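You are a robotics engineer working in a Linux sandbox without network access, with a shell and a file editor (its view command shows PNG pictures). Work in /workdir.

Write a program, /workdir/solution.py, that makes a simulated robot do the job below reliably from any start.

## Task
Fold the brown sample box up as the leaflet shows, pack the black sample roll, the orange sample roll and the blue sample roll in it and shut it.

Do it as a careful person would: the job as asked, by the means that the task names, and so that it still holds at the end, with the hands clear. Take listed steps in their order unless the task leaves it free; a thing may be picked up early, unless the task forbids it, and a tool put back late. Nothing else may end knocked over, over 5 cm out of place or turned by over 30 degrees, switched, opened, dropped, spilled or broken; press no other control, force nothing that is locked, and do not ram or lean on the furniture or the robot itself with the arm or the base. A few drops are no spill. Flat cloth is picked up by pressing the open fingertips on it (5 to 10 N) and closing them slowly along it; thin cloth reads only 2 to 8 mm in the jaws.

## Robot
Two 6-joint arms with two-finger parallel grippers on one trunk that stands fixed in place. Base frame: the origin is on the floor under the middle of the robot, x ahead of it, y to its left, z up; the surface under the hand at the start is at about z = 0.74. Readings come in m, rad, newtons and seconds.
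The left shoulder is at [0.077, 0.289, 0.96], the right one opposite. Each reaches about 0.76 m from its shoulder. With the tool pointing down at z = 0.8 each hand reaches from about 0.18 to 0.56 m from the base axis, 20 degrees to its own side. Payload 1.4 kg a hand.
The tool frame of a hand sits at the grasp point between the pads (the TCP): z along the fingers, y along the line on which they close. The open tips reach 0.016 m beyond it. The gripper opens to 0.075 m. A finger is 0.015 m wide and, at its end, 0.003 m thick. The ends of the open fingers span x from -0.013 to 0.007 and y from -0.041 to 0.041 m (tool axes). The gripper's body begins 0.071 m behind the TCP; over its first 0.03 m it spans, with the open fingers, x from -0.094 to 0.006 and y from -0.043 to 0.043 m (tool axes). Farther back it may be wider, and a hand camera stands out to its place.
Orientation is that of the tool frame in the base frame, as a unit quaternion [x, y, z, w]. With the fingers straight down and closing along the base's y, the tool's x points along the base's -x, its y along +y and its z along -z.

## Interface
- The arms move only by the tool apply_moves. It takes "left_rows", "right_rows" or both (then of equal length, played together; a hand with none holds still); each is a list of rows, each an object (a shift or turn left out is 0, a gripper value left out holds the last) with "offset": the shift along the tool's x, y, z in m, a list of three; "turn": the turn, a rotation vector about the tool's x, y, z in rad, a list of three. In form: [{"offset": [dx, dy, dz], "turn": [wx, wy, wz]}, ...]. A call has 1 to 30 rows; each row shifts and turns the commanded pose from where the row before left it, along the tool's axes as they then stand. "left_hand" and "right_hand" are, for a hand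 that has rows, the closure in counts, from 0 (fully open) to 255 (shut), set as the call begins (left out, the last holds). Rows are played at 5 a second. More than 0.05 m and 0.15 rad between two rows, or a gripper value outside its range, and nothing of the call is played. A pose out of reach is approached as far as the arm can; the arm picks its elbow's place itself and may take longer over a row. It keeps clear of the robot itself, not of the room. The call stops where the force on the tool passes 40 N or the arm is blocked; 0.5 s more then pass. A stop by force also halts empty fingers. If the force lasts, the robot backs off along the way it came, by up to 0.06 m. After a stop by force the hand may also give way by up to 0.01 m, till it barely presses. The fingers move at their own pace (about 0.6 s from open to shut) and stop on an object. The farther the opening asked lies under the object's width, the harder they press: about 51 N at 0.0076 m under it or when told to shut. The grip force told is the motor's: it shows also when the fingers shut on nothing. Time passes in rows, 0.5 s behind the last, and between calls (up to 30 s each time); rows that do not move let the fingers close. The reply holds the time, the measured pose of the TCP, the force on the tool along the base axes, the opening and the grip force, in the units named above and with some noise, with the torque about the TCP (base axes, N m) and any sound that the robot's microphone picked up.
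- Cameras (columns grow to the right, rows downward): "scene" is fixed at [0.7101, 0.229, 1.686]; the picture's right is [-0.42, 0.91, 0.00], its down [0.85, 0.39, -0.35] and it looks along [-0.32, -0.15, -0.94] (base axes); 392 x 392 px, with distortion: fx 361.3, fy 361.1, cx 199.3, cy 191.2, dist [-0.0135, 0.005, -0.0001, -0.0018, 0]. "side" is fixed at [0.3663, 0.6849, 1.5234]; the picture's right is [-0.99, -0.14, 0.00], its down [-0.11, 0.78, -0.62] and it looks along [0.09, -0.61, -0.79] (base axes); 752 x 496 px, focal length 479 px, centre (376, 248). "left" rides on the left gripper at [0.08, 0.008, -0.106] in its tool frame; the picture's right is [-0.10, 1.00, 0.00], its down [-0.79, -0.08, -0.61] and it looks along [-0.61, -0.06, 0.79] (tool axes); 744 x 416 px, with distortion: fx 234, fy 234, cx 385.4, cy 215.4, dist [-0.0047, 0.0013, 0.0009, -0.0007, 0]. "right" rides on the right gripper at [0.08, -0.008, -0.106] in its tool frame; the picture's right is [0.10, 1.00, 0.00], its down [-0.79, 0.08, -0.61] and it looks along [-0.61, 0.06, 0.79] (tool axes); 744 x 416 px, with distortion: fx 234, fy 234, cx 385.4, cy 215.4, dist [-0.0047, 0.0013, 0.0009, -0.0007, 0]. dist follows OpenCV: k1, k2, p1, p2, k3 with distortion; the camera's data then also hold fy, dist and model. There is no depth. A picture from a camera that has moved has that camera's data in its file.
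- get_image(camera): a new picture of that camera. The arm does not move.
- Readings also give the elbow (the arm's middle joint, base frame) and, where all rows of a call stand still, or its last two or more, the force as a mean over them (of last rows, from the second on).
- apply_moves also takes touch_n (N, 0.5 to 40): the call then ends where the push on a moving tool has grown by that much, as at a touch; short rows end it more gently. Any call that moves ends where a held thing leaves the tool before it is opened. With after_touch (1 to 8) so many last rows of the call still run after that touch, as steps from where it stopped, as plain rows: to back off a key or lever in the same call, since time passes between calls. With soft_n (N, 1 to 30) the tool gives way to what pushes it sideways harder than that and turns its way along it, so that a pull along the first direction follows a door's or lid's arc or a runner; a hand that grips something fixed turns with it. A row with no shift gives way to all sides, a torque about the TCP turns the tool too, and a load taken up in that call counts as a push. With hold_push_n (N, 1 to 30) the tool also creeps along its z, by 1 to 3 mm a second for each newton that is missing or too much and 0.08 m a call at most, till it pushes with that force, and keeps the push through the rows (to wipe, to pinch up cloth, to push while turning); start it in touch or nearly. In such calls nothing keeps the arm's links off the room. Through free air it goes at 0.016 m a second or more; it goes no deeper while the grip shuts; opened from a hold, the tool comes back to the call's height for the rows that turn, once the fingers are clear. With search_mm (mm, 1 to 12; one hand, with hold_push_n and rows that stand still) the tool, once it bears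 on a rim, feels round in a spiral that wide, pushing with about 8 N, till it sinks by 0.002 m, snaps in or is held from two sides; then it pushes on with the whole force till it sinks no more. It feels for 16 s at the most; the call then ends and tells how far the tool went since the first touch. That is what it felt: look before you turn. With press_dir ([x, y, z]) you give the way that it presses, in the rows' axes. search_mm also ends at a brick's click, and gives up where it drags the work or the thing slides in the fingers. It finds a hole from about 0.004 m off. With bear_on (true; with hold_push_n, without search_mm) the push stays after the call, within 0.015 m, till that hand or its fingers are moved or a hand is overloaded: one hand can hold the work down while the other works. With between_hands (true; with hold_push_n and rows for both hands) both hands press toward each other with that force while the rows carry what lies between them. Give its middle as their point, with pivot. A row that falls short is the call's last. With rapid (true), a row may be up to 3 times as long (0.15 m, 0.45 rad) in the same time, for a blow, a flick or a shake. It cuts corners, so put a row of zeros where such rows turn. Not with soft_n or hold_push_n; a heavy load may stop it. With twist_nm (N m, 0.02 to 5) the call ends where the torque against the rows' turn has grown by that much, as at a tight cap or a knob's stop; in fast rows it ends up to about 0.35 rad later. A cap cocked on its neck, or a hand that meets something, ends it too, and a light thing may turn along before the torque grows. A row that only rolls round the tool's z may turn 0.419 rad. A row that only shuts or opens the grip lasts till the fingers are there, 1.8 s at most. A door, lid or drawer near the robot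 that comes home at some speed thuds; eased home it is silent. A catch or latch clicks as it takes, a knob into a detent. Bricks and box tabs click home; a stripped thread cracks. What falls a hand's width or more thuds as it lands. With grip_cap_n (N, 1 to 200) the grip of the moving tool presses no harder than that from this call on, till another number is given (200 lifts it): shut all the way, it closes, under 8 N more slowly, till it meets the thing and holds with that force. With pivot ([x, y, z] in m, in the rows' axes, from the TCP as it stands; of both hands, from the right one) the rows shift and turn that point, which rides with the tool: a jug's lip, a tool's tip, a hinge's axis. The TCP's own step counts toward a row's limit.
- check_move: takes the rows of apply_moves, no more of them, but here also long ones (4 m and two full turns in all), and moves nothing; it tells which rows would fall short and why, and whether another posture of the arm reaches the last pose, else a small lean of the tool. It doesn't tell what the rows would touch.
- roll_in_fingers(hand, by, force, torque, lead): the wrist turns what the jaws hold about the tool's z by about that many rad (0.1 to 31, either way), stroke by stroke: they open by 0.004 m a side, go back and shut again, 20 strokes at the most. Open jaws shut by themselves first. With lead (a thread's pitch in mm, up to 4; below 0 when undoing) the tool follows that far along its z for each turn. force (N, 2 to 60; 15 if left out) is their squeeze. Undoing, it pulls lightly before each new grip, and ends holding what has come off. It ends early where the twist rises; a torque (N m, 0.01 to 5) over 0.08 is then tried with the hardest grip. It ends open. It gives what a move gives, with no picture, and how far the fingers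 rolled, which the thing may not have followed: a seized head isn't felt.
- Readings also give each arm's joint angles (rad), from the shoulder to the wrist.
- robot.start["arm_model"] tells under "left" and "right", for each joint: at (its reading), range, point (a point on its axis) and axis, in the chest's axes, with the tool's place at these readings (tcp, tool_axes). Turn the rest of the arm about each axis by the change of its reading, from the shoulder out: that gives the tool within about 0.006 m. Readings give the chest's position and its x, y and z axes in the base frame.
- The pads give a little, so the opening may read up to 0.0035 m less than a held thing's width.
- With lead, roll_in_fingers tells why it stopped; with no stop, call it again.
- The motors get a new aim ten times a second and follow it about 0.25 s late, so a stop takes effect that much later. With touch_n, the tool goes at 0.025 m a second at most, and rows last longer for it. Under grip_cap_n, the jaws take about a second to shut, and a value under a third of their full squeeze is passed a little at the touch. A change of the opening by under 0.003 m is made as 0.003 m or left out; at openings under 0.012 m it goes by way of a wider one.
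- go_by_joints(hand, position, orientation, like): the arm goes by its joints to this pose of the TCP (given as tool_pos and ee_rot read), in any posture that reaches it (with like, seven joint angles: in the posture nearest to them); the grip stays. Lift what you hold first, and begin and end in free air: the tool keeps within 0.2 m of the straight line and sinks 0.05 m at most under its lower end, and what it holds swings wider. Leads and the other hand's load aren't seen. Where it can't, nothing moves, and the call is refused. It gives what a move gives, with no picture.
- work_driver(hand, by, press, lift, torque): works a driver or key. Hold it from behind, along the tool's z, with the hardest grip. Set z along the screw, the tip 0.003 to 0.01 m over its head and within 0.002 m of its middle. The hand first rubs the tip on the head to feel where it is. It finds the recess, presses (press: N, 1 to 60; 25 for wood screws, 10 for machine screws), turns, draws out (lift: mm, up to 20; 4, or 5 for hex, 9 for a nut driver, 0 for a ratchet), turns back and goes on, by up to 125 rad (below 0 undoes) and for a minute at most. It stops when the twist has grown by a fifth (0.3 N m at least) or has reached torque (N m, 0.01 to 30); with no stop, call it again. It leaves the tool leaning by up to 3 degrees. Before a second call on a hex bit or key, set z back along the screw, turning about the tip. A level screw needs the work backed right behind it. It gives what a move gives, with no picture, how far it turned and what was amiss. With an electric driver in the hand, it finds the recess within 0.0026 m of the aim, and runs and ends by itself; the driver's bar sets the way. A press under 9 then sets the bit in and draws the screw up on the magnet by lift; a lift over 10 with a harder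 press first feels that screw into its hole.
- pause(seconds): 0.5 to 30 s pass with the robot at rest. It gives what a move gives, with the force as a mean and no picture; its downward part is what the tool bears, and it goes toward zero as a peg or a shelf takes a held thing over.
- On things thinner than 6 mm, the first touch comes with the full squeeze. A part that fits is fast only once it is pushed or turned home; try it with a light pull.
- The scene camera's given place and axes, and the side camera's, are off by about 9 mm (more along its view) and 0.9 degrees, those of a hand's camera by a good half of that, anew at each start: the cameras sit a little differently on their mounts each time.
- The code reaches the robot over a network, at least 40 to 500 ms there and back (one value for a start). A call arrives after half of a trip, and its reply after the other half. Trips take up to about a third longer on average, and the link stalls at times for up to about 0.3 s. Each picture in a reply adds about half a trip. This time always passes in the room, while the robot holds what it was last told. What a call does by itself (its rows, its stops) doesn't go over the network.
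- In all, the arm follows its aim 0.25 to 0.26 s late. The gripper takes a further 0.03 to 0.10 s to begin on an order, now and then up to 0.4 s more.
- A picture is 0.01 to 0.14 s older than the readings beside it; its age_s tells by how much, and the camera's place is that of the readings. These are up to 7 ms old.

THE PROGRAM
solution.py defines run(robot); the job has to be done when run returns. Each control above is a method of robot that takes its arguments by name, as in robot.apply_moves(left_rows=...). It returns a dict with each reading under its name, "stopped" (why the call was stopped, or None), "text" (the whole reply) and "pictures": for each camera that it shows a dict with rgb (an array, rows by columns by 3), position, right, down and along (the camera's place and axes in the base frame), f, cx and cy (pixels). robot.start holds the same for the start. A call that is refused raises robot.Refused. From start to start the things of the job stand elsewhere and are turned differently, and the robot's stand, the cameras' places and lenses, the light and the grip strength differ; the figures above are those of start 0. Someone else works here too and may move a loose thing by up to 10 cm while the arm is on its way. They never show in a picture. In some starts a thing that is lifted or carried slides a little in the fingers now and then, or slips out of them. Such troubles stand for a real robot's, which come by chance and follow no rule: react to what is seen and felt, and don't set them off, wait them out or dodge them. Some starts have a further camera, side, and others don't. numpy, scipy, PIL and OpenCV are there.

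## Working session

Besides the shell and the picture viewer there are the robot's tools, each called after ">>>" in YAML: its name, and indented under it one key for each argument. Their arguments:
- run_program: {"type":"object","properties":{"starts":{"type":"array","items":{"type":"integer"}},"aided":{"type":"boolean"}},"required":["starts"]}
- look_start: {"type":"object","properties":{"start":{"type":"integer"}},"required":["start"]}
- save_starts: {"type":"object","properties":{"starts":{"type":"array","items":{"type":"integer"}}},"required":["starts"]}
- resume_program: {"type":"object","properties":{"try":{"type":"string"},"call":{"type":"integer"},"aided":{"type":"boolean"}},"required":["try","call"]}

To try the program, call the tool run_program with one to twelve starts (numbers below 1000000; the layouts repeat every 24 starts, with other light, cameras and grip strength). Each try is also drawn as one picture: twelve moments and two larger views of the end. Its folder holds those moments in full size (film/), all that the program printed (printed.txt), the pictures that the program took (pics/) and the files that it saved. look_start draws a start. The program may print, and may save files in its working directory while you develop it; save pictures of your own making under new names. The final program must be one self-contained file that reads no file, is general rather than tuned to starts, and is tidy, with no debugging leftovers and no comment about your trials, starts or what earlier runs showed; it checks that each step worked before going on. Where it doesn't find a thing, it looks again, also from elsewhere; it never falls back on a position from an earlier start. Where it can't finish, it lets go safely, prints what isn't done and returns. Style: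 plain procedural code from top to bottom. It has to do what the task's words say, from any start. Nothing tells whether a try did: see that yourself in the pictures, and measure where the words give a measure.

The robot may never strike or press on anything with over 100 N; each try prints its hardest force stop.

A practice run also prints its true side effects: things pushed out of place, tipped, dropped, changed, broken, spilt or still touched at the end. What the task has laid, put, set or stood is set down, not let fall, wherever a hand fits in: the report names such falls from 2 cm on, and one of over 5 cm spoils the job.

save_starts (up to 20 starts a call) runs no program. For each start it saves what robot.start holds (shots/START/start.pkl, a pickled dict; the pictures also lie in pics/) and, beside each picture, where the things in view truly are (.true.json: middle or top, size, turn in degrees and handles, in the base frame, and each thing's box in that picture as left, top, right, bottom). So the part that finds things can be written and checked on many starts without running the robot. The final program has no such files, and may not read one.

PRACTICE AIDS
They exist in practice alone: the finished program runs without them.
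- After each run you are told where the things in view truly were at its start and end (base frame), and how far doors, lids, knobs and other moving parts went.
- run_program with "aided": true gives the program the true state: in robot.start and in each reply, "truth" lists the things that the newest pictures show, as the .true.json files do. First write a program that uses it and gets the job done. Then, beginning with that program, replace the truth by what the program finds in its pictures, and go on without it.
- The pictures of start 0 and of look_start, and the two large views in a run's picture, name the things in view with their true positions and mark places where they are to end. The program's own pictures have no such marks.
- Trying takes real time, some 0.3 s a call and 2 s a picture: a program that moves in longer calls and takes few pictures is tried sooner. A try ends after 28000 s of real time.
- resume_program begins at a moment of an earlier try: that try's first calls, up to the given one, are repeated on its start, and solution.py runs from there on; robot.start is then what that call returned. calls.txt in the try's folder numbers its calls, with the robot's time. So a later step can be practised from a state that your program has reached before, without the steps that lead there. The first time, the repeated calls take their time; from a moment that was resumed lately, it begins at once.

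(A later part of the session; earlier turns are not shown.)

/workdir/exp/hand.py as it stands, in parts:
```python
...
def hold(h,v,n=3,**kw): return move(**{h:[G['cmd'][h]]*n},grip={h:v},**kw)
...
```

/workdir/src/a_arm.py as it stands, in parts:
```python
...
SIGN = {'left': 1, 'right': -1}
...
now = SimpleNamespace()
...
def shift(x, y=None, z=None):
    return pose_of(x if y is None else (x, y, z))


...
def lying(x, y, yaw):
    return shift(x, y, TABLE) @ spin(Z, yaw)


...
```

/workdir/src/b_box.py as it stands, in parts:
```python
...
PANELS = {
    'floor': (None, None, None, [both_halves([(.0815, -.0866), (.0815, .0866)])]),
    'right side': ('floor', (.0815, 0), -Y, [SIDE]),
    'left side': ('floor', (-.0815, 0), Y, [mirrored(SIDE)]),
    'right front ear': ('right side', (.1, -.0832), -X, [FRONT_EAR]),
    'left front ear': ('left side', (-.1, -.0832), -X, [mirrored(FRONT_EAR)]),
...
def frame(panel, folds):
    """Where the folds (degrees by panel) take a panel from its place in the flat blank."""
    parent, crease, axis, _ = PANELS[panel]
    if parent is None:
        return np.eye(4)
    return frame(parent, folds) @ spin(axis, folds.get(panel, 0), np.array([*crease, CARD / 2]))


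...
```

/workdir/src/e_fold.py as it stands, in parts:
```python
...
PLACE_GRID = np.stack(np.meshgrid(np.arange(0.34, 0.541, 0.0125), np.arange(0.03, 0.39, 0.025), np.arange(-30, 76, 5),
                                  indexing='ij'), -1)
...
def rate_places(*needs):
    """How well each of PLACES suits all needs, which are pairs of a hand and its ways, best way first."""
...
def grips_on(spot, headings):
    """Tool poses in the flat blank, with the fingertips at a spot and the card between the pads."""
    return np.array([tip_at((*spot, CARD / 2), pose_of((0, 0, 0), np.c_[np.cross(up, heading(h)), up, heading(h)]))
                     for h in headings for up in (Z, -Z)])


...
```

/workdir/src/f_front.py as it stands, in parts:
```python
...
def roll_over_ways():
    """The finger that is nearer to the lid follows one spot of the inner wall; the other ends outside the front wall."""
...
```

```bash
cd /workdir; cat exp/see.py tools/N.py tools/lg.py tools/mont.py /tmp/t.py; ls runs | tail -8; ls runs/044*
```

```text
# ---------------------------------------------------------------- model of the box
CARD=0.003
def mirrored(pts): return [(-u,v) for u,v in pts[::-1]]
def across(pts): return pts+mirrored(pts)
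SIDE=[(.0815,-.0832),(.1198,-.0832),(.1198,.0832),(.0815,.0832)]
FEAR=[(.085,-.0832),(.085,-.1325),(.1085,-.1325),(.118,-.114),(.118,-.0832)]
BEAR=[(.118,.0832),(.118,.109),(.1085,.1285),(.085,.1285),(.085,.0832)]
WING=[(.077,.1295),(.085,.132),(.093,.138),(.1015,.1505),(.107,.164),(.107,.2697),(.077,.280)]
TAB=[(.029,-.169),(.029,-.172),(.061,-.172),(.061,-.169)]
# name: parent, point on the hinge, hinge axis, convex pieces
PANELS={'floor':(None,None,None,[across([(.0815,-.0866),(.0815,.0866)])]),
 'RS':('floor',(.0815,0),(0,-1),[SIDE]),'LS':('floor',(-.0815,0),(0,1),[mirrored(SIDE)]),
 'RFE':('RS',(0,-.0832),(-1,0),[FEAR]),'LFE':('LS',(0,-.0832),(-1,0),[mirrored(FEAR)]),
 'RBE':('RS',(0,.0832),(1,0),[BEAR]),'LBE':('LS',(0,.0832),(1,0),[mirrored(BEAR)]),
 'FW':('floor',(0,-.0866),(-1,0),[across([(.083,-.1247),(.083,-.0866)])]),
 'WT':('FW',(0,-.1247),(-1,0),[across([(.080,-.1315),(.080,-.1247)])]),
 'IW':('WT',(0,-.1315),(-1,0),[across([(.076,-.169),(.079,-.1315)]),TAB,mirrored(TAB)]),
 'BW':('floor',(0,.0866),(1,0),[across([(.0815,.0866),(.0815,.1244)])]),
 'LID':('BW',(0,.1244),(1,0),[across([(.077,.1244),(.077,.2875)])]),
 'FL':('LID',(0,.2875),(1,0),[across([(.072,.2875),(.061,.3175)])]),
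 'RW':('LID',(.077,0),(0,-1),[WING]),'LW':('LID',(-.077,0),(0,1),[mirrored(WING)])}
def frames(A):
    F={}
    for k,(par,pt,ax,_) in PANELS.items():
        if par is None: F[k]=(np.zeros(3),np.eye(3)); continue
        c=np.array([*pt,CARD/2]); R=(Rx(rad(A.get(k,0))*ax[0]) if ax[0] else Ry(rad(A.get(k,0))*ax[1])); p0,R0=F[par]
        F[k]=(p0+R0@(c-R@c),R0@R)
    return F
def at(A,k,p): o,R=frames(A)[k]; return o+np.asarray(p)@R.T
def rim_points():
    out={}
    for k,(_,_,_,pieces) in PANELS.items():
        P=[];D=[]
        for poly in pieces:
            poly=np.array(poly)
            for a,b in zip(poly,np.roll(poly,-1,0)):
                L=np.linalg.norm(b-a); n=int(L/0.005)
                for t in (np.arange(n)+.5)/max(n,1):
                    for z in (0,CARD): P.append([*(a+t*(b-a)),z]); D.append([*((b-a)/L),0])
        out[k]=(np.array(P),np.array(D))
    return out
RIM=rim_points()
def project(cam,X):
    d=np.asarray(X)-cam['position']; z=np.maximum(d@cam['along'],0.01); x=d@cam['right']/z; y=d@cam['down']/z
    k=cam.get('dist',np.zeros(5)); r2=np.minimum(x*x+y*y,4); f=1+k[0]*r2+k[1]*r2*r2
    return np.stack([cam['f']*(x*f+2*k[2]*x*y+k[3]*(r2+2*x*x))+cam['cx'],cam.get('fy',cam['f'])*(y*f+k[2]*(r2+2*y*y)+2*k[3]*x*y)+cam['cy']],-1)
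def ray(cam,px):
    K=np.array([[cam['f'],0,cam['cx']],[0,cam.get('fy',cam['f']),cam['cy']],[0,0,1.]])
    n=cv2.undistortPoints(np.array(px,float).reshape(-1,1,2),K,np.array(cam.get('dist',np.zeros(5)),float)).reshape(-1,2)
    return n[:,:1]*cam['right']+n[:,1:]*cam['down']+cam['along']
def fill(mask,cam,X,val=1,k=1):
    X=np.asarray(X); z=(X-cam['position'])@cam['along']-0.015
    if z.max()<=0: return
    if z.min()<0: X=np.array([a for a,s in zip(X,z) if s>0]+[a+(b-a)*s/(s-t) for a,s in zip(X,z) if s>0 for b,t in zip(X,z) if t<=0])
    q=(project(cam,X)+.5)*k-.5
    cv2.fillConvexPoly(mask,cv2.convexHull(np.clip(q*16,-3e5,3e5).astype(np.int32)),val,shift=4)
def silhouette(cam,box,A,k=1,names=PANELS):
    h,w=cam['rgb'].shape[:2]; m=np.zeros((h*k,w*k),np.uint8); F=frames(A)
    for n in names:
        o,R=F[n]
        for poly in PANELS[n][3]: fill(m,cam,box[0]+(o+np.array([(u,v,z) for u,v in poly for z in (0,CARD)])@R.T)@box[1].T,1,k)
    return m
def sample(im,q): return cv2.remap(im,q[...,0].astype(np.float32),q[...,1].astype(np.float32),cv2.INTER_LINEAR,borderMode=cv2.BORDER_CONSTANT)
def colours(cam,white=(1,1,1)):
    im=cv2.GaussianBlur(cam['rgb'].astype(np.float32),(0,0),0.8)/np.float32(white)+2
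    a=np.log(im[...,0]/im[...,1]); b=np.log(im[...,1]/im[...,2]); v=im.mean(2)
    card=np.clip((a-.03)/.08,0,1)*np.clip((b-.08)/.08,0,1)*np.clip((v-35)/15,0,1)*np.clip((.45-a)/.1,0,1)
    green=np.clip((-a-.05)/.08,0,1)*np.clip((b+.05)/.08,0,1)
    return card,green,im[...,0]-im[...,1]
def moved(box,A,free,x):
    return (box[0]+x[:3],Rot.from_rotvec(x[3:6]).as_matrix()@box[1]),{**A,**{k:A.get(k,0)+np.degrees(t) for k,t in zip(free,x[6:])}}
def fit(views,box,A,free={},sd=(.02,.02,.02,.08,.08,.1),reach=(40,25,14,8,5,4,3),dbg=None):
    "views: (camera, card, green, redness, hidden); free: hinge -> doubt in degrees"
    x=np.zeros(6+len(free)); prior=np.diag(1/np.r_[sd,rad(list(free.values()))])
    def points(x,sel):
        b,a=moved(box,A,free,x); F=frames(a)
        return b[0]+np.vstack([F[k][0]+RIM[k][0]@F[k][1].T for k in PANELS])[sel]@b[1].T
    for L in reach:
        b,a=moved(box,A,free,x); F=frames(a); X=points(x,slice(None)); D=np.vstack([RIM[k][1]@F[k][1].T for k in PANELS])@b[1].T
        obs=[]; tried=0
        for cam,card,green,red,hidden in views:
            m=silhouette(cam,b,a,2).astype(np.float32); q=project(cam,X); t=project(cam,X+D*.001)-q; ln=np.linalg.norm(t,axis=1); n=t[:,::-1]*[1,-1]/(ln[:,None]+1e-9)
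            s=sample(m,2*(q[:,None]+np.array([-2.5,-.9,.9,2.5])[:,None]*n[:,None])+.5)
            fwd=(s[:,0]>.9)&(s[:,1]>.9)&(s[:,2:].sum(1)<.3); bwd=(s[:,3]>.9)&(s[:,2]>.9)&(s[:,:2].sum(1)<.3); n[bwd]*=-1
            h,w=card.shape
            ok=(fwd|bwd)&((X-cam['position'])@cam['along']>.03)&(q>3).all(1)&(q<[w-4,h-4]).all(1)&(ln>.08)&(sample(hidden,q[:,None])[:,0]<.5)
            i=np.flatnonzero(ok); tried+=len(i)
            if not len(i): continue
            o=np.arange(-L-4,L+5); line=q[i,None]+o[:,None]*n[i,None]; free_=1-sample(hidden,line)
            c=sample(card,line)*free_; g=sample(green,line)*free_; r=sample(red,line)
            sc=(c[:,:-8]+c[:,1:-7]+c[:,2:-6])*(g[:,6:-2]+g[:,7:-1]+g[:,8:])/9; grad=r[:,3:-5]-r[:,5:-3]
            val=np.where(sc>.3,grad*(1-.4*np.abs(o[4:-4])/L),0); j=val.argmax(1); k=np.arange(len(i)); good=val[k,j]>0
            gr=np.maximum(r[:,:-2]-r[:,2:],0)[k[:,None],j[:,None]+np.arange(1,6)]**2+1e-9
            d=o[j+4]+(gr*np.arange(-2,3)).sum(1)/gr.sum(1)
            i,d=i[good],d[good]; obs.append((cam,i,n[i],q[i]+d[:,None]*n[i],np.minimum(1,np.sqrt(ln[i]*5/4))))
        found=sum(len(o[1]) for o in obs)
        if found<12: return None
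        def res(x):
            X=points(x,slice(None)); return np.concatenate([((project(cam,X[i])-e)*n).sum(1) for cam,i,n,e,_ in obs])
        w0=np.concatenate([o[4] for o in obs]); r=res(x); J=np.array([(res(x+d*1e-5)-r)/1e-5 for d in np.eye(len(x))]).T; dx=np.zeros(len(x))
        for c in (L,L/2,L/4,L/4):
            w=w0/np.sqrt(1+((r+J@dx)/c)**2)/(L/2)
            H=np.vstack([J*w[:,None],prior]); dx=np.linalg.lstsq(H,-np.r_[r*w,prior@x],rcond=None)[0]
        x=x+dx; r=r+J@dx
    b,a=moved(box,A,free,x)
    if dbg is not None: dbg+=obs
    return {'box':b,'A':a,'found':int((np.abs(r)<1.5).sum()),'tried':tried,'rms':float(np.sqrt(np.mean(np.minimum(r*r,4)))),'sd':np.sqrt(np.diag(np.linalg.inv(H.T@H)))}
# ---------------------------------------------------------------- the gripper in its own camera
FINGER=[(.006,0,.016),(-.005,0,.016),(.006,.0025,.016),(-.005,.0025,.016),(.007,.008,-.014),(.008,.026,-.056),(.008,0,-.056),(-.052,0,-.032),(-.052,.012,-.032),(-.052,.026,-.056),(-.052,0,-.056)]
BODY=[(x,y,z) for x in (-.094,.008) for y in (-.045,.045) for z in (-.067,-.16)]
def gripper_mask(cam,pose,w,grow=3):
    m=np.zeros(cam['rgb'].shape[:2],np.uint8); p,R=pose
    for s in (1,-1): fill(m,cam,p+np.array([(x,s*(y+w/2),z) for x,y,z in FINGER])@R.T)
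    fill(m,cam,p+np.array(BODY)@R.T)
    return cv2.dilate(m,np.ones((2*grow+1,)*2,np.uint8)) if grow else m
MOUNT={h:(np.array([.08,.008*s,-.106]),Rot.from_matrix(np.array([[-.1*s,1,0],[-.79,-.08*s,-.61],[-.609,-.06*s,.791]]).T).as_matrix()) for h,s in (('left',1),('right',-1))}
def toolof(h,cam):
    R=Rot.from_matrix(np.array([cam['right'],cam['down'],cam['along']]).T@MOUNT[h][1].T).as_matrix()
    return cam['position']-R@MOUNT[h][0],R
def find_tips(cam,pose,w):
    "shift of the fingers (tool axes) against where the camera's given place puts them, and the camera's white"
    p,R=pose; im=cam['rgb'].astype(np.float32)
    core=cv2.erode(gripper_mask(cam,pose,w,0),np.ones((25,25),np.uint8))>0; grey=np.median(im[core],0); white=grey/grey.mean()
    im=cv2.GaussianBlur(im/white,(0,0),0.6); light=im.mean(2)+(im.max(2)-im.min(2)); logl=np.log(light+5)
    edge=[((.006,.00255+.181*t,.016-t),(0,.181,-1),(0,1,0)) for t in np.arange(.002,.026,.0015)]+[((x,0,.0159),(1,0,0),(0,-1,0)) for x in np.arange(-.0035,.0045,.001)]
    edge+=[((-.0045-t,0,.016-t),(1,0,1),(0,-1,0)) for t in np.arange(.002,.014,.0015)]+[((.006,y,.016),(0,1,0),(1,0,1)) for y in (.001,.0013,.0016)]
    X,D,O=[np.vstack([np.array([e[k] for e in edge])*[1,s,1]+(k==0)*np.array([0,s*w/2,0]) for s in (1,-1)]) for k in range(3)]
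    to_px=lambda X:project(cam,p+X@R.T)
    q=to_px(X); n=(to_px(X+D*1e-3)-q)[:,::-1]*[1,-1]; n/=np.linalg.norm(n,axis=1)[:,None]; n*=np.sign(((to_px(X+O*1e-3)-q)*n).sum(1))[:,None]
    grid=np.stack(np.meshgrid(*[np.arange(-.015,.0151,.0012)]*3),-1).reshape(-1,1,3); q=to_px(X[::2]+grid)
    d=grid[np.clip(sample(logl,q+2*n[::2])-sample(logl,q-2*n[::2]),-.5,.5).mean(1).argmax(),0]
    for L in (4,2.5,2):
        q=to_px(X+d); o=np.arange(-L-1,L+1.01,.25); g=sample(light,q[:,None]+o[:,None]*n[:,None]); g=np.maximum(g[:,8:]-g[:,:-8],0)
        g=np.maximum(g-.6*g.max(1)[:,None],0)+1e-9; r=(g*o[4:-4]).sum(1)/g.sum(1)
        J=np.array([((to_px(X+d+e*1e-4)-q)*n).sum(1)/1e-4 for e in np.eye(3)]).T; step=np.zeros(3)
        for _ in range(4): wt=1/np.sqrt(1+((r-J@step)/.4)**2); step=np.linalg.lstsq(J*wt[:,None],r*wt,rcond=None)[0]
        d=d+step
    return d,white,float(np.percentile(np.abs(r-J@step),80))
import sys,glob,pickle,json
sys.path.insert(0,'/workdir/tools')
exec(''.join(open(f).read() for f in sorted(glob.glob('/workdir/src/[a-y]_*.py'))))
np.set_printoptions(precision=3,suppress=True,linewidth=200)
SH={'left side':'LS','right side':'RS','left front ear':'LFE','right front ear':'RFE','left back ear':'LBE','right back ear':'RBE','front wall':'FW','wall top':'WT','inner wall':'IW','back wall':'BW','lid':'LID','lid flap':'FL','left lid wing':'LW','right lid wing':'RW'}
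def rundir(n,s=''): return sorted(glob.glob(f'/workdir/runs/{n:03d}_*{s}'))[0]
def readlog(d):
    out=[]
    with open(d+'/log.pkl','rb') as f:
        while True:
            try: out.append(pickle.load(f))
            except EOFError: return out
def ypr(T):
    M=T[:3,:3]*[-1,1,-1]; return np.degrees([np.arctan2(-M[0,1],M[1,1]),-np.arctan2(-M[2,0],M[2,2]),np.arcsin(M[2,1])])
def tbox(TR): return lying(*TR['']['centre'][:2],TR['']['yaw'])
def tfolds(TR): return {k:TR[k]['now'] if k in TR else 0 for k in SH}
def tile(I,c,name='a'):
    while len(I)%c: I.append(0*I[0])
    cv2.imwrite(f'/workdir/v/{name}.png',np.vstack([np.hstack(I[i:i+c]) for i in range(0,len(I),c)]))
exec(open('/workdir/tools/N.py').read())
h=sys.argv[4] if len(sys.argv)>4 else 'left'; W=sys.argv[5].split(',') if len(sys.argv)>5 else SH.values()
for n,name,r,c,TR in readlog(rundir(int(sys.argv[1]))):
    if int(sys.argv[2])<=n<=int(sys.argv[3]) and 'left_tool_pos' in r:
        now.reply=r; B=tbox(TR); T=inverse(B)@reading(h); C=inverse(B)@c[h]; i=lambda v:str(np.round(v).astype(int).tolist()).replace(' ','')
        print(n,i(carried(T,TIP)*1000),i(ypr(T)),'c',i(carried(C,TIP)*1000),i(ypr(C)),'w%.0f g%.0f'%(opening(h)*1000,r[h+'_grasp_force']),'F',i(B[:3,:3].T@r[h+'_contact_force']),' '.join(f'{SH[k]}{v:.0f}' for k,v in tfolds(TR).items() if abs(v)>2 and SH[k] in W),'e%.2f'%ease(h,c[h],floor=0),(r['stopped'] or '')[:20])
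import cv2,glob,numpy as np,sys
# mont.py run [idx...] : montage of the program's pictures
d=sorted(glob.glob(f'/workdir/runs/{int(sys.argv[1]):03d}_*'))[0]
f=[x for x in sorted(glob.glob(d+'/pics/*.png')) if '/000_' not in x]
sc=1.0;cols=2;idx=[]
for a in sys.argv[2:]:
    if a.startswith('s'): sc=float(a[1:])
    elif a.startswith('c'): cols=int(a[1:])
    elif ':' in a: idx+=list(range(len(f)))[slice(*[int(t) if t else None for t in a.split(':')])]
    else: idx.append(int(a))
if idx: f=[f[i] for i in idx]
I=[]
for x in f:
    im=cv2.imread(x)
    if 'left' in x[-9:] or 'right' in x[-10:]: im=im[::-1,::-1]
    o=np.zeros((416,744,3),np.uint8); h,w=min(416,im.shape[0]),min(744,im.shape[1]); o[:h,:w]=im[-h:,:w]
    o=cv2.resize(o,None,fx=sc,fy=sc,interpolation=cv2.INTER_AREA if sc<1 else cv2.INTER_CUBIC)
    cv2.putText(o,x.split('/')[-1][:-4],(3,14),0,0.5,(0,0,255),2); I.append(o)
while len(I)%cols: I.append(0*I[0])
cv2.imwrite('/workdir/v/a.png',np.vstack([np.hstack(I[i:i+cols]) for i in range(0,len(I),cols)]))
print(len(f))
exec(open('/workdir/solution.py').read())
now.folds={'left side':70,'right side':70}; now.box=lying(.4,.1,0)
room=lambda b:np.ones(b.shape[:-2])
def show(name,*needs):
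    t=time.time(); w=rate_places(*needs).reshape(PLACE_GRID.shape[:3]); print(name,'%.1fs'%(time.time()-t),'x:',*PLACE_GRID[2::2,0,0,0].round(3))
    for j in range(0,w.shape[1],2):
        print('  y%.2f'%PLACE_GRID[0,j,0,1],*['%.1f/%3d'%(w[i,j].max(),PLACE_GRID[i,j,w[i,j].argmax(),2]) if w[i,j].max()>.1 else '   .   ' for i in range(2,w.shape[0],2)])
038_start18
039_start5
040_start16
041_start16
042_start16
043_start16
044_start16
045_start16
calls.txt
film
film.png
log.pkl
pics
printed.txt
solution.py
state_be.pkl
state_fe.pkl
state_fw.pkl
state_strip.pkl
```

```bash
cd /workdir; ls v pics | head -60; cat runs/044_start16/printed.txt | tail -60; cat start0/pics/000_scene.true.json 2>/dev/null | head -5; ls shots/16 shots/16/*
```

```text
pics:

v:
a.png
b.png
scenes0.png
scenes1.png
302 take_from_above=True LS72 RS69 RBE13 box 0.420 0.193 8 tip[-87,28,19] w2.0 F[0,1,1]
306 let_go LS69 RS69 RBE13 box 0.432 0.121 -5 tip[-108,33,86] w40.0 F[1,0,-1]
hold 107 0.4066257757526538
312 hold_down LS69 RS69 RBE13 box 0.432 0.121 -5 tip[-11,-31,-1] w0.0 F[-5,-6,24]
326   end LS67 RS69 LBE147 RBE13 box 0.432 0.121 -5 tip[-69,53,13] w0.0 F[-3,0,1]
328 sweep_ear LS66 RS69 LBE74 RBE13 box 0.432 0.121 -5 tip[-58,106,63] w0.0 F[0,-1,-1]
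342   end LS66 RS60 LBE74 RBE153 box 0.432 0.121 -5 tip[63,50,12] w0.0 F[-5,3,3]
344 sweep_ear LS66 RS60 LBE74 RBE78 box 0.432 0.121 -5 tip[52,105,56] w0.0 F[-1,0,-2]
347 withdraw LS66 RS60 LBE74 RBE78 box 0.432 0.122 -5 tip[-9,-32,55] w0.0 F[2,1,-2]
347 MARK be LS66 RS60 LBE74 RBE78 box 0.432 0.122 -5
hold 61 0.4582145607993828
353 hold_down LS66 RS60 LFE15 box 0.432 0.122 -5 tip[-8,29,-1] w0.0 F[-2,2,20]
367   end LS66 RS60 LFE158 box 0.433 0.121 -5 tip[-69,-51,13] w0.0 F[0,-2,0]
369 sweep_ear LS66 RS60 LFE81 box 0.433 0.121 -5 tip[-59,-105,62] w0.0 F[-1,0,-1]
383   end LS66 RS52 LFE81 RFE161 box 0.434 0.122 -4 tip[67,-51,13] w0.0 F[-7,-8,5]
385 sweep_ear LS66 RS54 LFE81 RFE82 box 0.434 0.122 -4 tip[57,-109,54] w0.0 F[3,3,-2]
388 withdraw LS66 RS54 LFE81 RFE82 box 0.434 0.122 -4 tip[-8,27,59] w0.0 F[3,1,-2]
388 MARK fe LS66 RS54 LFE81 RFE82 box 0.434 0.122 -4
tip 8 0.536
397 take_from_above=True LS71 RS54 LFE81 RFE82 box 0.437 0.121 -4 tip[-85,-49,19] w2.0 F[0,0,0]
398   tip LS72 RS54 LFE81 RFE82 FW8 box 0.431 0.121 -4 tilt10 tip[-91,-51,23] w2.0 F[1,1,0]
399   tip LS72 RS54 LFE80 RFE82 FW14 WT4 box 0.431 0.117 -4 tilt20 tip[-92,-56,28] w2.0 F[-2,3,3]
400   tip LS73 RS54 LFE80 RFE81 FW24 WT4 box 0.431 0.110 -5 tilt30 tip[-92,-61,30] w2.0 F[-2,4,3]
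401   tip LS73 RS54 LFE80 RFE81 FW34 WT4 box 0.430 0.101 -5 tilt40 tip[-93,-66,31] w2.0 F[-3,4,2]
402   tip LS73 RS54 LFE80 RFE81 FW43 WT4 box 0.430 0.083 -5 tilt50 tip[-93,-76,32] w2.0 F[0,3,2]
403   tip LS74 RS54 LFE80 RFE81 FW53 WT4 box 0.430 0.069 -5 tilt59 tip[-93,-83,31] w2.0 F[-3,5,3]
404   tip LS74 RS54 LFE80 RFE81 FW63 WT4 box 0.432 0.050 -5 tilt68 tip[-92,-93,29] w2.0 F[-4,7,4]
409 let_go LS70 RS54 LFE80 RFE81 FW29 box 0.434 0.118 -4 tip[-103,-12,62] w40.0 F[1,0,-2]
409 MARK strip LS70 RS54 LFE80 RFE81 FW29 box 0.434 0.118 -4
roll 2 0.5657142857142857
hold 0 0.6
414 hold_down LS69 RS54 LFE80 RFE81 FW29 box 0.434 0.118 -4 tip[-6,31,-1] w0.0 F[-3,1,21]
421   [22, 0, 0, 32] [   0. -157.   22.] [0. 0.] LS69 RS54 LFE80 RFE81 FW29 box 0.434 0.118 -4 tip[-1,-158,19] w11.9 F[-1,0,0]
423   [40, 4, 3, 32] [   0. -144.   44.] [-0.  0.] LS69 RS54 LFE80 RFE81 FW40 box 0.434 0.118 -4 tip[-2,-149,37] w11.9 F[3,0,-3]
425   [58, 10, 7, 30] [   0. -127.   58.] [0. 0.] LS69 RS54 LFE80 RFE81 FW57 WT5 IW4 box 0.434 0.118 -4 tip[-1,-131,53] w19.7 F[0,0,-2]
427   [74, 15, 11, 28] [   0. -111.   61.] [-0.  0.] LS68 RS54 LFE84 RFE81 FW77 WT6 IW4 box 0.434 0.118 -4 tip[-1,-115,63] w34.8 F[-5,-5,0]
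429   [86, 22, 17, 25] [  0. -98.  56.] [-0.  0.] LS67 RS54 LFE117 RFE106 FW99 WT8 IW6 box 0.434 0.118 -4 tip[0,-96,62] w49.6 F[-3,-5,2]
431   [88, 40, 28, 22] [  0. -87.  46.] [0. 0.] LS65 RS54 LFE150 RFE130 FW108 WT14 IW11 box 0.434 0.118 -4 tip[0,-82,56] w52.5 F[-5,-5,4]
433   [86, 62, 42, 18] [  0. -84.  32.] [0. 0.] LS61 RS54 LFE152 RFE141 FW111 WT44 IW12 box 0.434 0.118 -4 tip[0,-71,43] w49.3 F[-4,-4,5]
435   [86, 82, 52, 12] [  0. -84.  22.] [-0. -0.] LS56 RS56 LFE159 RFE159 FW114 WT69 IW11 box 0.434 0.118 -4 tip[2,-68,33] w42.6 F[-4,-1,6]
437   [88, 92, 62, 6] [  0. -84.  17.] [ 0. -0.] LS55 RS55 LFE169 RFE169 FW114 WT103 IW8 box 0.434 0.118 -4 tip[3,-67,24] w29.9 F[0,5,5]
439 pinch LS55 RS55 LFE159 RFE159 FW88 WT163 IW-22 box 0.434 0.118 -4 tip[1,-78,29] w11.0 F[-4,-6,4]
446 withdraw LS55 RS55 LFE159 RFE159 FW80 WT146 box 0.434 0.118 -4 tip[-3,29,56] w0.0 F[4,1,-1]
446 MARK fw LS55 RS55 LFE159 RFE159 FW80 WT146 box 0.434 0.118 -4
shots/16/start.pkl

shots/16:
pics
start.pkl

shots/16/pics:
000_left.json
000_left.png
000_left.true.json
000_right.json
000_right.png
000_right.true.json
000_scene.json
000_scene.png
000_scene.true.json
000_side.json
000_side.png
000_side.true.json
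```

View /workdir/runs/044_start16/film.png

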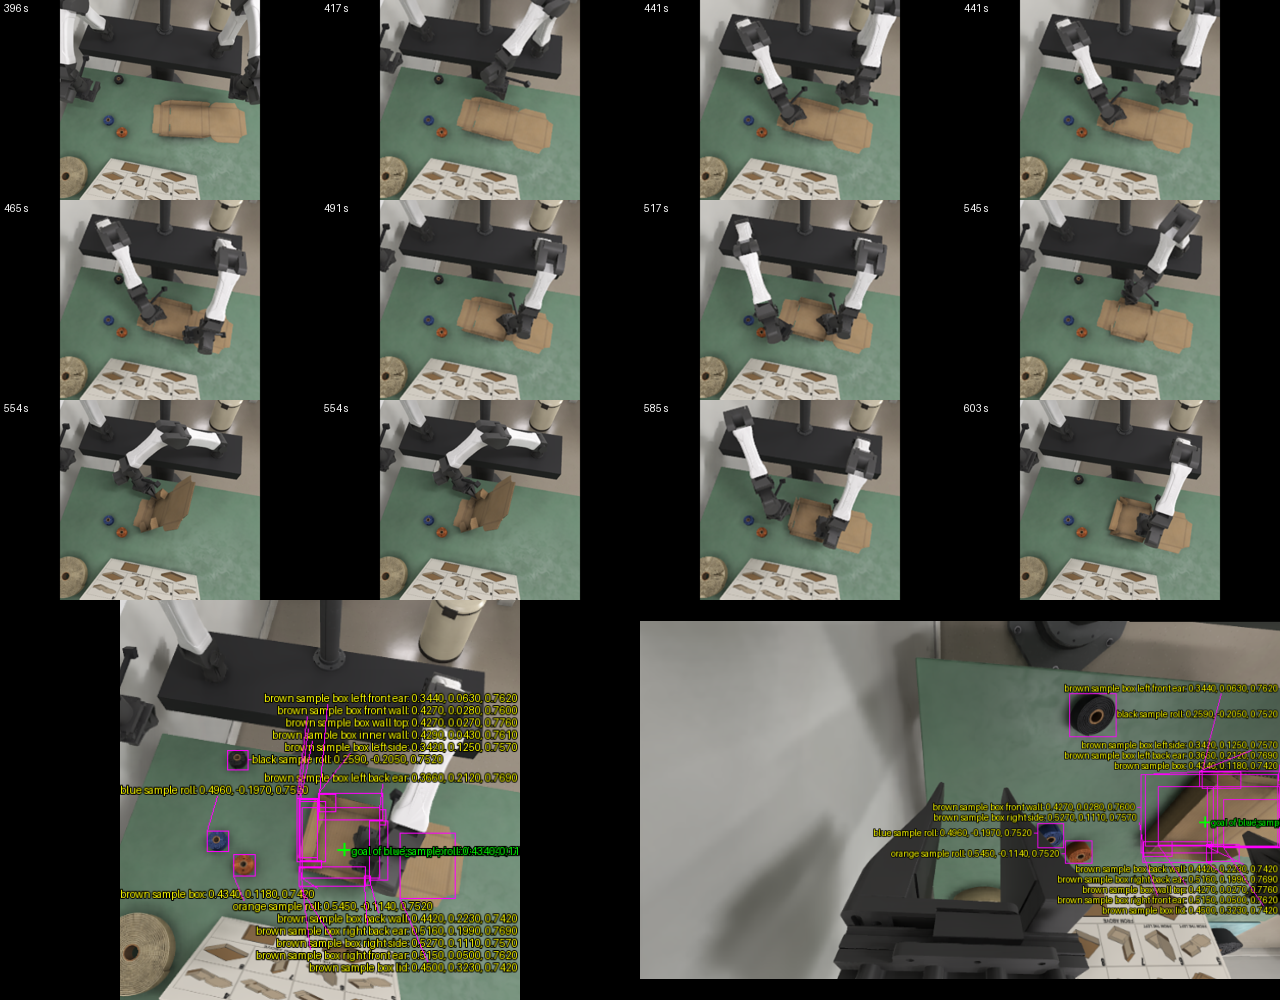

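```bash
cd /workdir
cat > /tmp/t.py <<'E'
exec(open('/workdir/tools/N.py').read())
import time
now.folds={k:0 for k in PANELS}; now.folds.update({'left side':82,'right side':82,'left front ear':80,'right front ear':80,'left back ear':80,'right back ear':80}); now.box=lying(.4,.1,0)
room=lambda b:np.ones(b.shape[:-2])
def show(name,*needs):
    t=time.time(); w=rate_places(*needs).reshape(PLACE_GRID.shape[:3]); print(name,'%.1fs'%(time.time()-t),'x:',*PLACE_GRID[2::2,0,0,0].round(3))
    for j in range(0,w.shape[1],2):
        if w[:,j].max()>.1: print('  y%.2f'%PLACE_GRID[0,j,0,1],*['%.1f/%3d'%(w[i,j].max(),PLACE_GRID[i,j,w[i,j].argmax(),2]) if w[i,j].max()>.1 else '   .   ' for i in range(2,w.shape[0],2)])
E
cat > /tmp/a.py <<'E'
exec(open('/tmp/t.py').read())
def strip(a,b,c): return {'front wall':a,'wall top':b,'inner wall':c}
def curl_ways(top):
    st=[strip(42,0,0),strip(30,30,30),strip(top-134,67,67),strip(90,(top-90)/2,(top-90)/2),strip(55,42,42)]
    fr=[frame('inner wall',f) for f in st]; W=[]
    for h in (90,75,105,60,120,45,135):
        for g in grips_on((0,-.15),[h]):
            g=shift(X*0.02*np.sign(g[0,0]))@g
            W.append([fr[0]@g@shift(-.05*Z),*[f@g for f in fr],fr[-1]@g@shift(-.05*Z)])
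    return np.array(W)
for top in (152,140):
  for h in SIGN: show(h+str(top),(h,curl_ways(top)))
show('roll',('right',roll_over_ways()))
show('rollL',('left',roll_over_ways()))
E
python3 /tmp/a.py
```

```text
left152 0.9s x: 0.365 0.39 0.415 0.44 0.465 0.49 0.515 0.54
  y0.03    .       .       .       .       .    0.3/-20 0.5/-25 0.6/-30
  y0.08    .       .       .    0.1/-10 0.4/-15 0.5/-20 0.6/-30 0.6/-30
  y0.13    .       .       .    0.1/-15 0.5/-15 0.6/-30 0.6/-30 0.6/-30
  y0.18    .       .       .    0.3/-10 0.6/-15 0.6/-30 0.6/-30 0.6/-30
  y0.23    .    0.1/  0 0.3/ -5 0.5/ -5 0.6/-20 0.6/-25 0.6/-30 0.6/-30
  y0.28    .    0.3/ -5 0.5/  0 0.6/-10 0.6/-15 0.6/-25 0.6/-25 0.6/-25
  y0.33 0.2/  0 0.5/  0 0.6/ -5 0.6/-10 0.6/-10 0.6/-20 0.6/-20 0.6/-20
  y0.38 0.4/  0 0.6/  5 0.6/ -5 0.6/ -5 0.6/-10 0.6/-15 0.6/-15 0.6/-10
right152 0.5s x: 0.365 0.39 0.415 0.44 0.465 0.49 0.515 0.54
  y0.03 0.6/ 40 0.6/ 30 0.6/ 20 0.6/ 25 0.6/ 25 0.6/ 25 0.6/ 25 0.6/ 25
  y0.08 0.6/ 40 0.6/ 30 0.6/ 30 0.6/ 35 0.6/ 30 0.6/ 30 0.6/ 20 0.6/ 25
  y0.13 0.5/ 50 0.6/ 40 0.6/ 40 0.6/ 40 0.6/ 25 0.6/ 30 0.6/ 30 0.4/ 30
  y0.18 0.5/ 50 0.5/ 45 0.6/ 35 0.6/ 35 0.6/ 40 0.4/ 40 0.2/ 35    .   
  y0.23 0.3/ 60 0.5/ 50 0.5/ 45 0.4/ 45 0.2/ 45    .       .       .   
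  y0.28 0.2/ 55 0.2/ 50    .       .       .       .       .       .   
left140 0.5s x: 0.365 0.39 0.415 0.44 0.465 0.49 0.515 0.54
  y0.03    .       .       .       .       .    0.3/-20 0.5/-25 0.5/-30
  y0.08    .       .       .    0.2/-10 0.4/-15 0.5/-20 0.6/-30 0.6/-30
  y0.13    .       .       .    0.3/ -5 0.5/-10 0.6/-30 0.6/-30 0.6/-30
  y0.18    .       .    0.2/  0 0.5/  0 0.6/-15 0.6/-30 0.6/-30 0.6/-30
  y0.23    .    0.1/  0 0.3/  0 0.6/ -5 0.6/-20 0.6/-30 0.6/-30 0.6/-30
  y0.28    .    0.3/ -5 0.5/  0 0.6/-10 0.6/-20 0.6/-25 0.6/-30 0.6/-30
  y0.33 0.2/  0 0.5/  0 0.6/ -5 0.6/-10 0.6/-15 0.6/-25 0.6/-30 0.6/-25
  y0.38 0.4/ -5 0.6/  0 0.6/ -5 0.6/-10 0.6/-10 0.6/-20 0.6/-20 0.6/-20
right140 0.5s x: 0.365 0.39 0.415 0.44 0.465 0.49 0.515 0.54
  y0.03 0.6/ 40 0.6/ 25 0.6/ 15 0.6/ 15 0.6/ 20 0.6/ 20 0.6/ 25 0.6/ 25
  y0.08 0.6/ 40 0.6/ 30 0.6/ 25 0.6/ 30 0.6/ 30 0.6/ 30 0.6/ 30 0.5/ 20
  y0.13 0.5/ 50 0.6/ 40 0.6/ 40 0.6/ 35 0.5/ 25 0.5/ 25 0.5/ 30 0.5/ 30
  y0.18 0.5/ 50 0.5/ 45 0.5/ 30 0.5/ 35 0.5/ 35 0.4/ 35 0.3/ 35    .   
  y0.23 0.3/ 60 0.5/ 50 0.5/ 45 0.4/ 45 0.2/ 45    .       .       .   
  y0.28 0.2/ 55 0.2/ 50 0.1/ 50    .       .       .       .       .   
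roll 0.7s x: 0.365 0.39 0.415 0.44 0.465 0.49 0.515 0.54
  y0.03 0.6/-10 0.6/-15 0.6/-25 0.6/-30 0.6/-30 0.6/-30 0.6/-30 0.6/-25
  y0.08 0.6/-10 0.6/-15 0.6/-25 0.6/-30 0.6/-30 0.6/-30 0.5/-10 0.2/-10
  y0.13 0.6/ -5 0.6/-10 0.6/-10 0.6/-20 0.5/  0 0.2/ -5    .       .   
  y0.18 0.6/  0 0.6/  5 0.4/-15 0.2/-20    .       .       .       .   
  y0.23 0.2/ 10    .       .       .       .       .       .       .   
rollL 0.5s x: 0.365 0.39 0.415 0.44 0.465 0.49 0.515 0.54
  y0.08    .       .       .    0.2/-30 0.4/-30 0.3/-30 0.1/-30    .   
  y0.13    .    0.1/-10 0.3/-15 0.5/-25 0.6/-30 0.6/-30 0.6/-30 0.5/-30
  y0.18 0.2/ -5 0.4/-10 0.6/-15 0.6/-20 0.6/-30 0.6/-30 0.6/-30 0.6/-30
  y0.23 0.6/  0 0.6/ -5 0.6/-10 0.6/-25 0.6/-30 0.6/-30 0.6/-30 0.6/-30
  y0.28 0.6/  0 0.6/-10 0.6/-20 0.6/-25 0.6/-30 0.6/-30 0.6/-30 0.6/-30
  y0.33 0.6/ -5 0.6/-10 0.6/-25 0.6/-30 0.6/-30 0.6/-30 0.6/-30 0.6/-30
  y0.38 0.6/-10 0.6/-15 0.6/-25 0.6/-30 0.6/-30 0.6/-30 0.6/-30 0.6/-30
```

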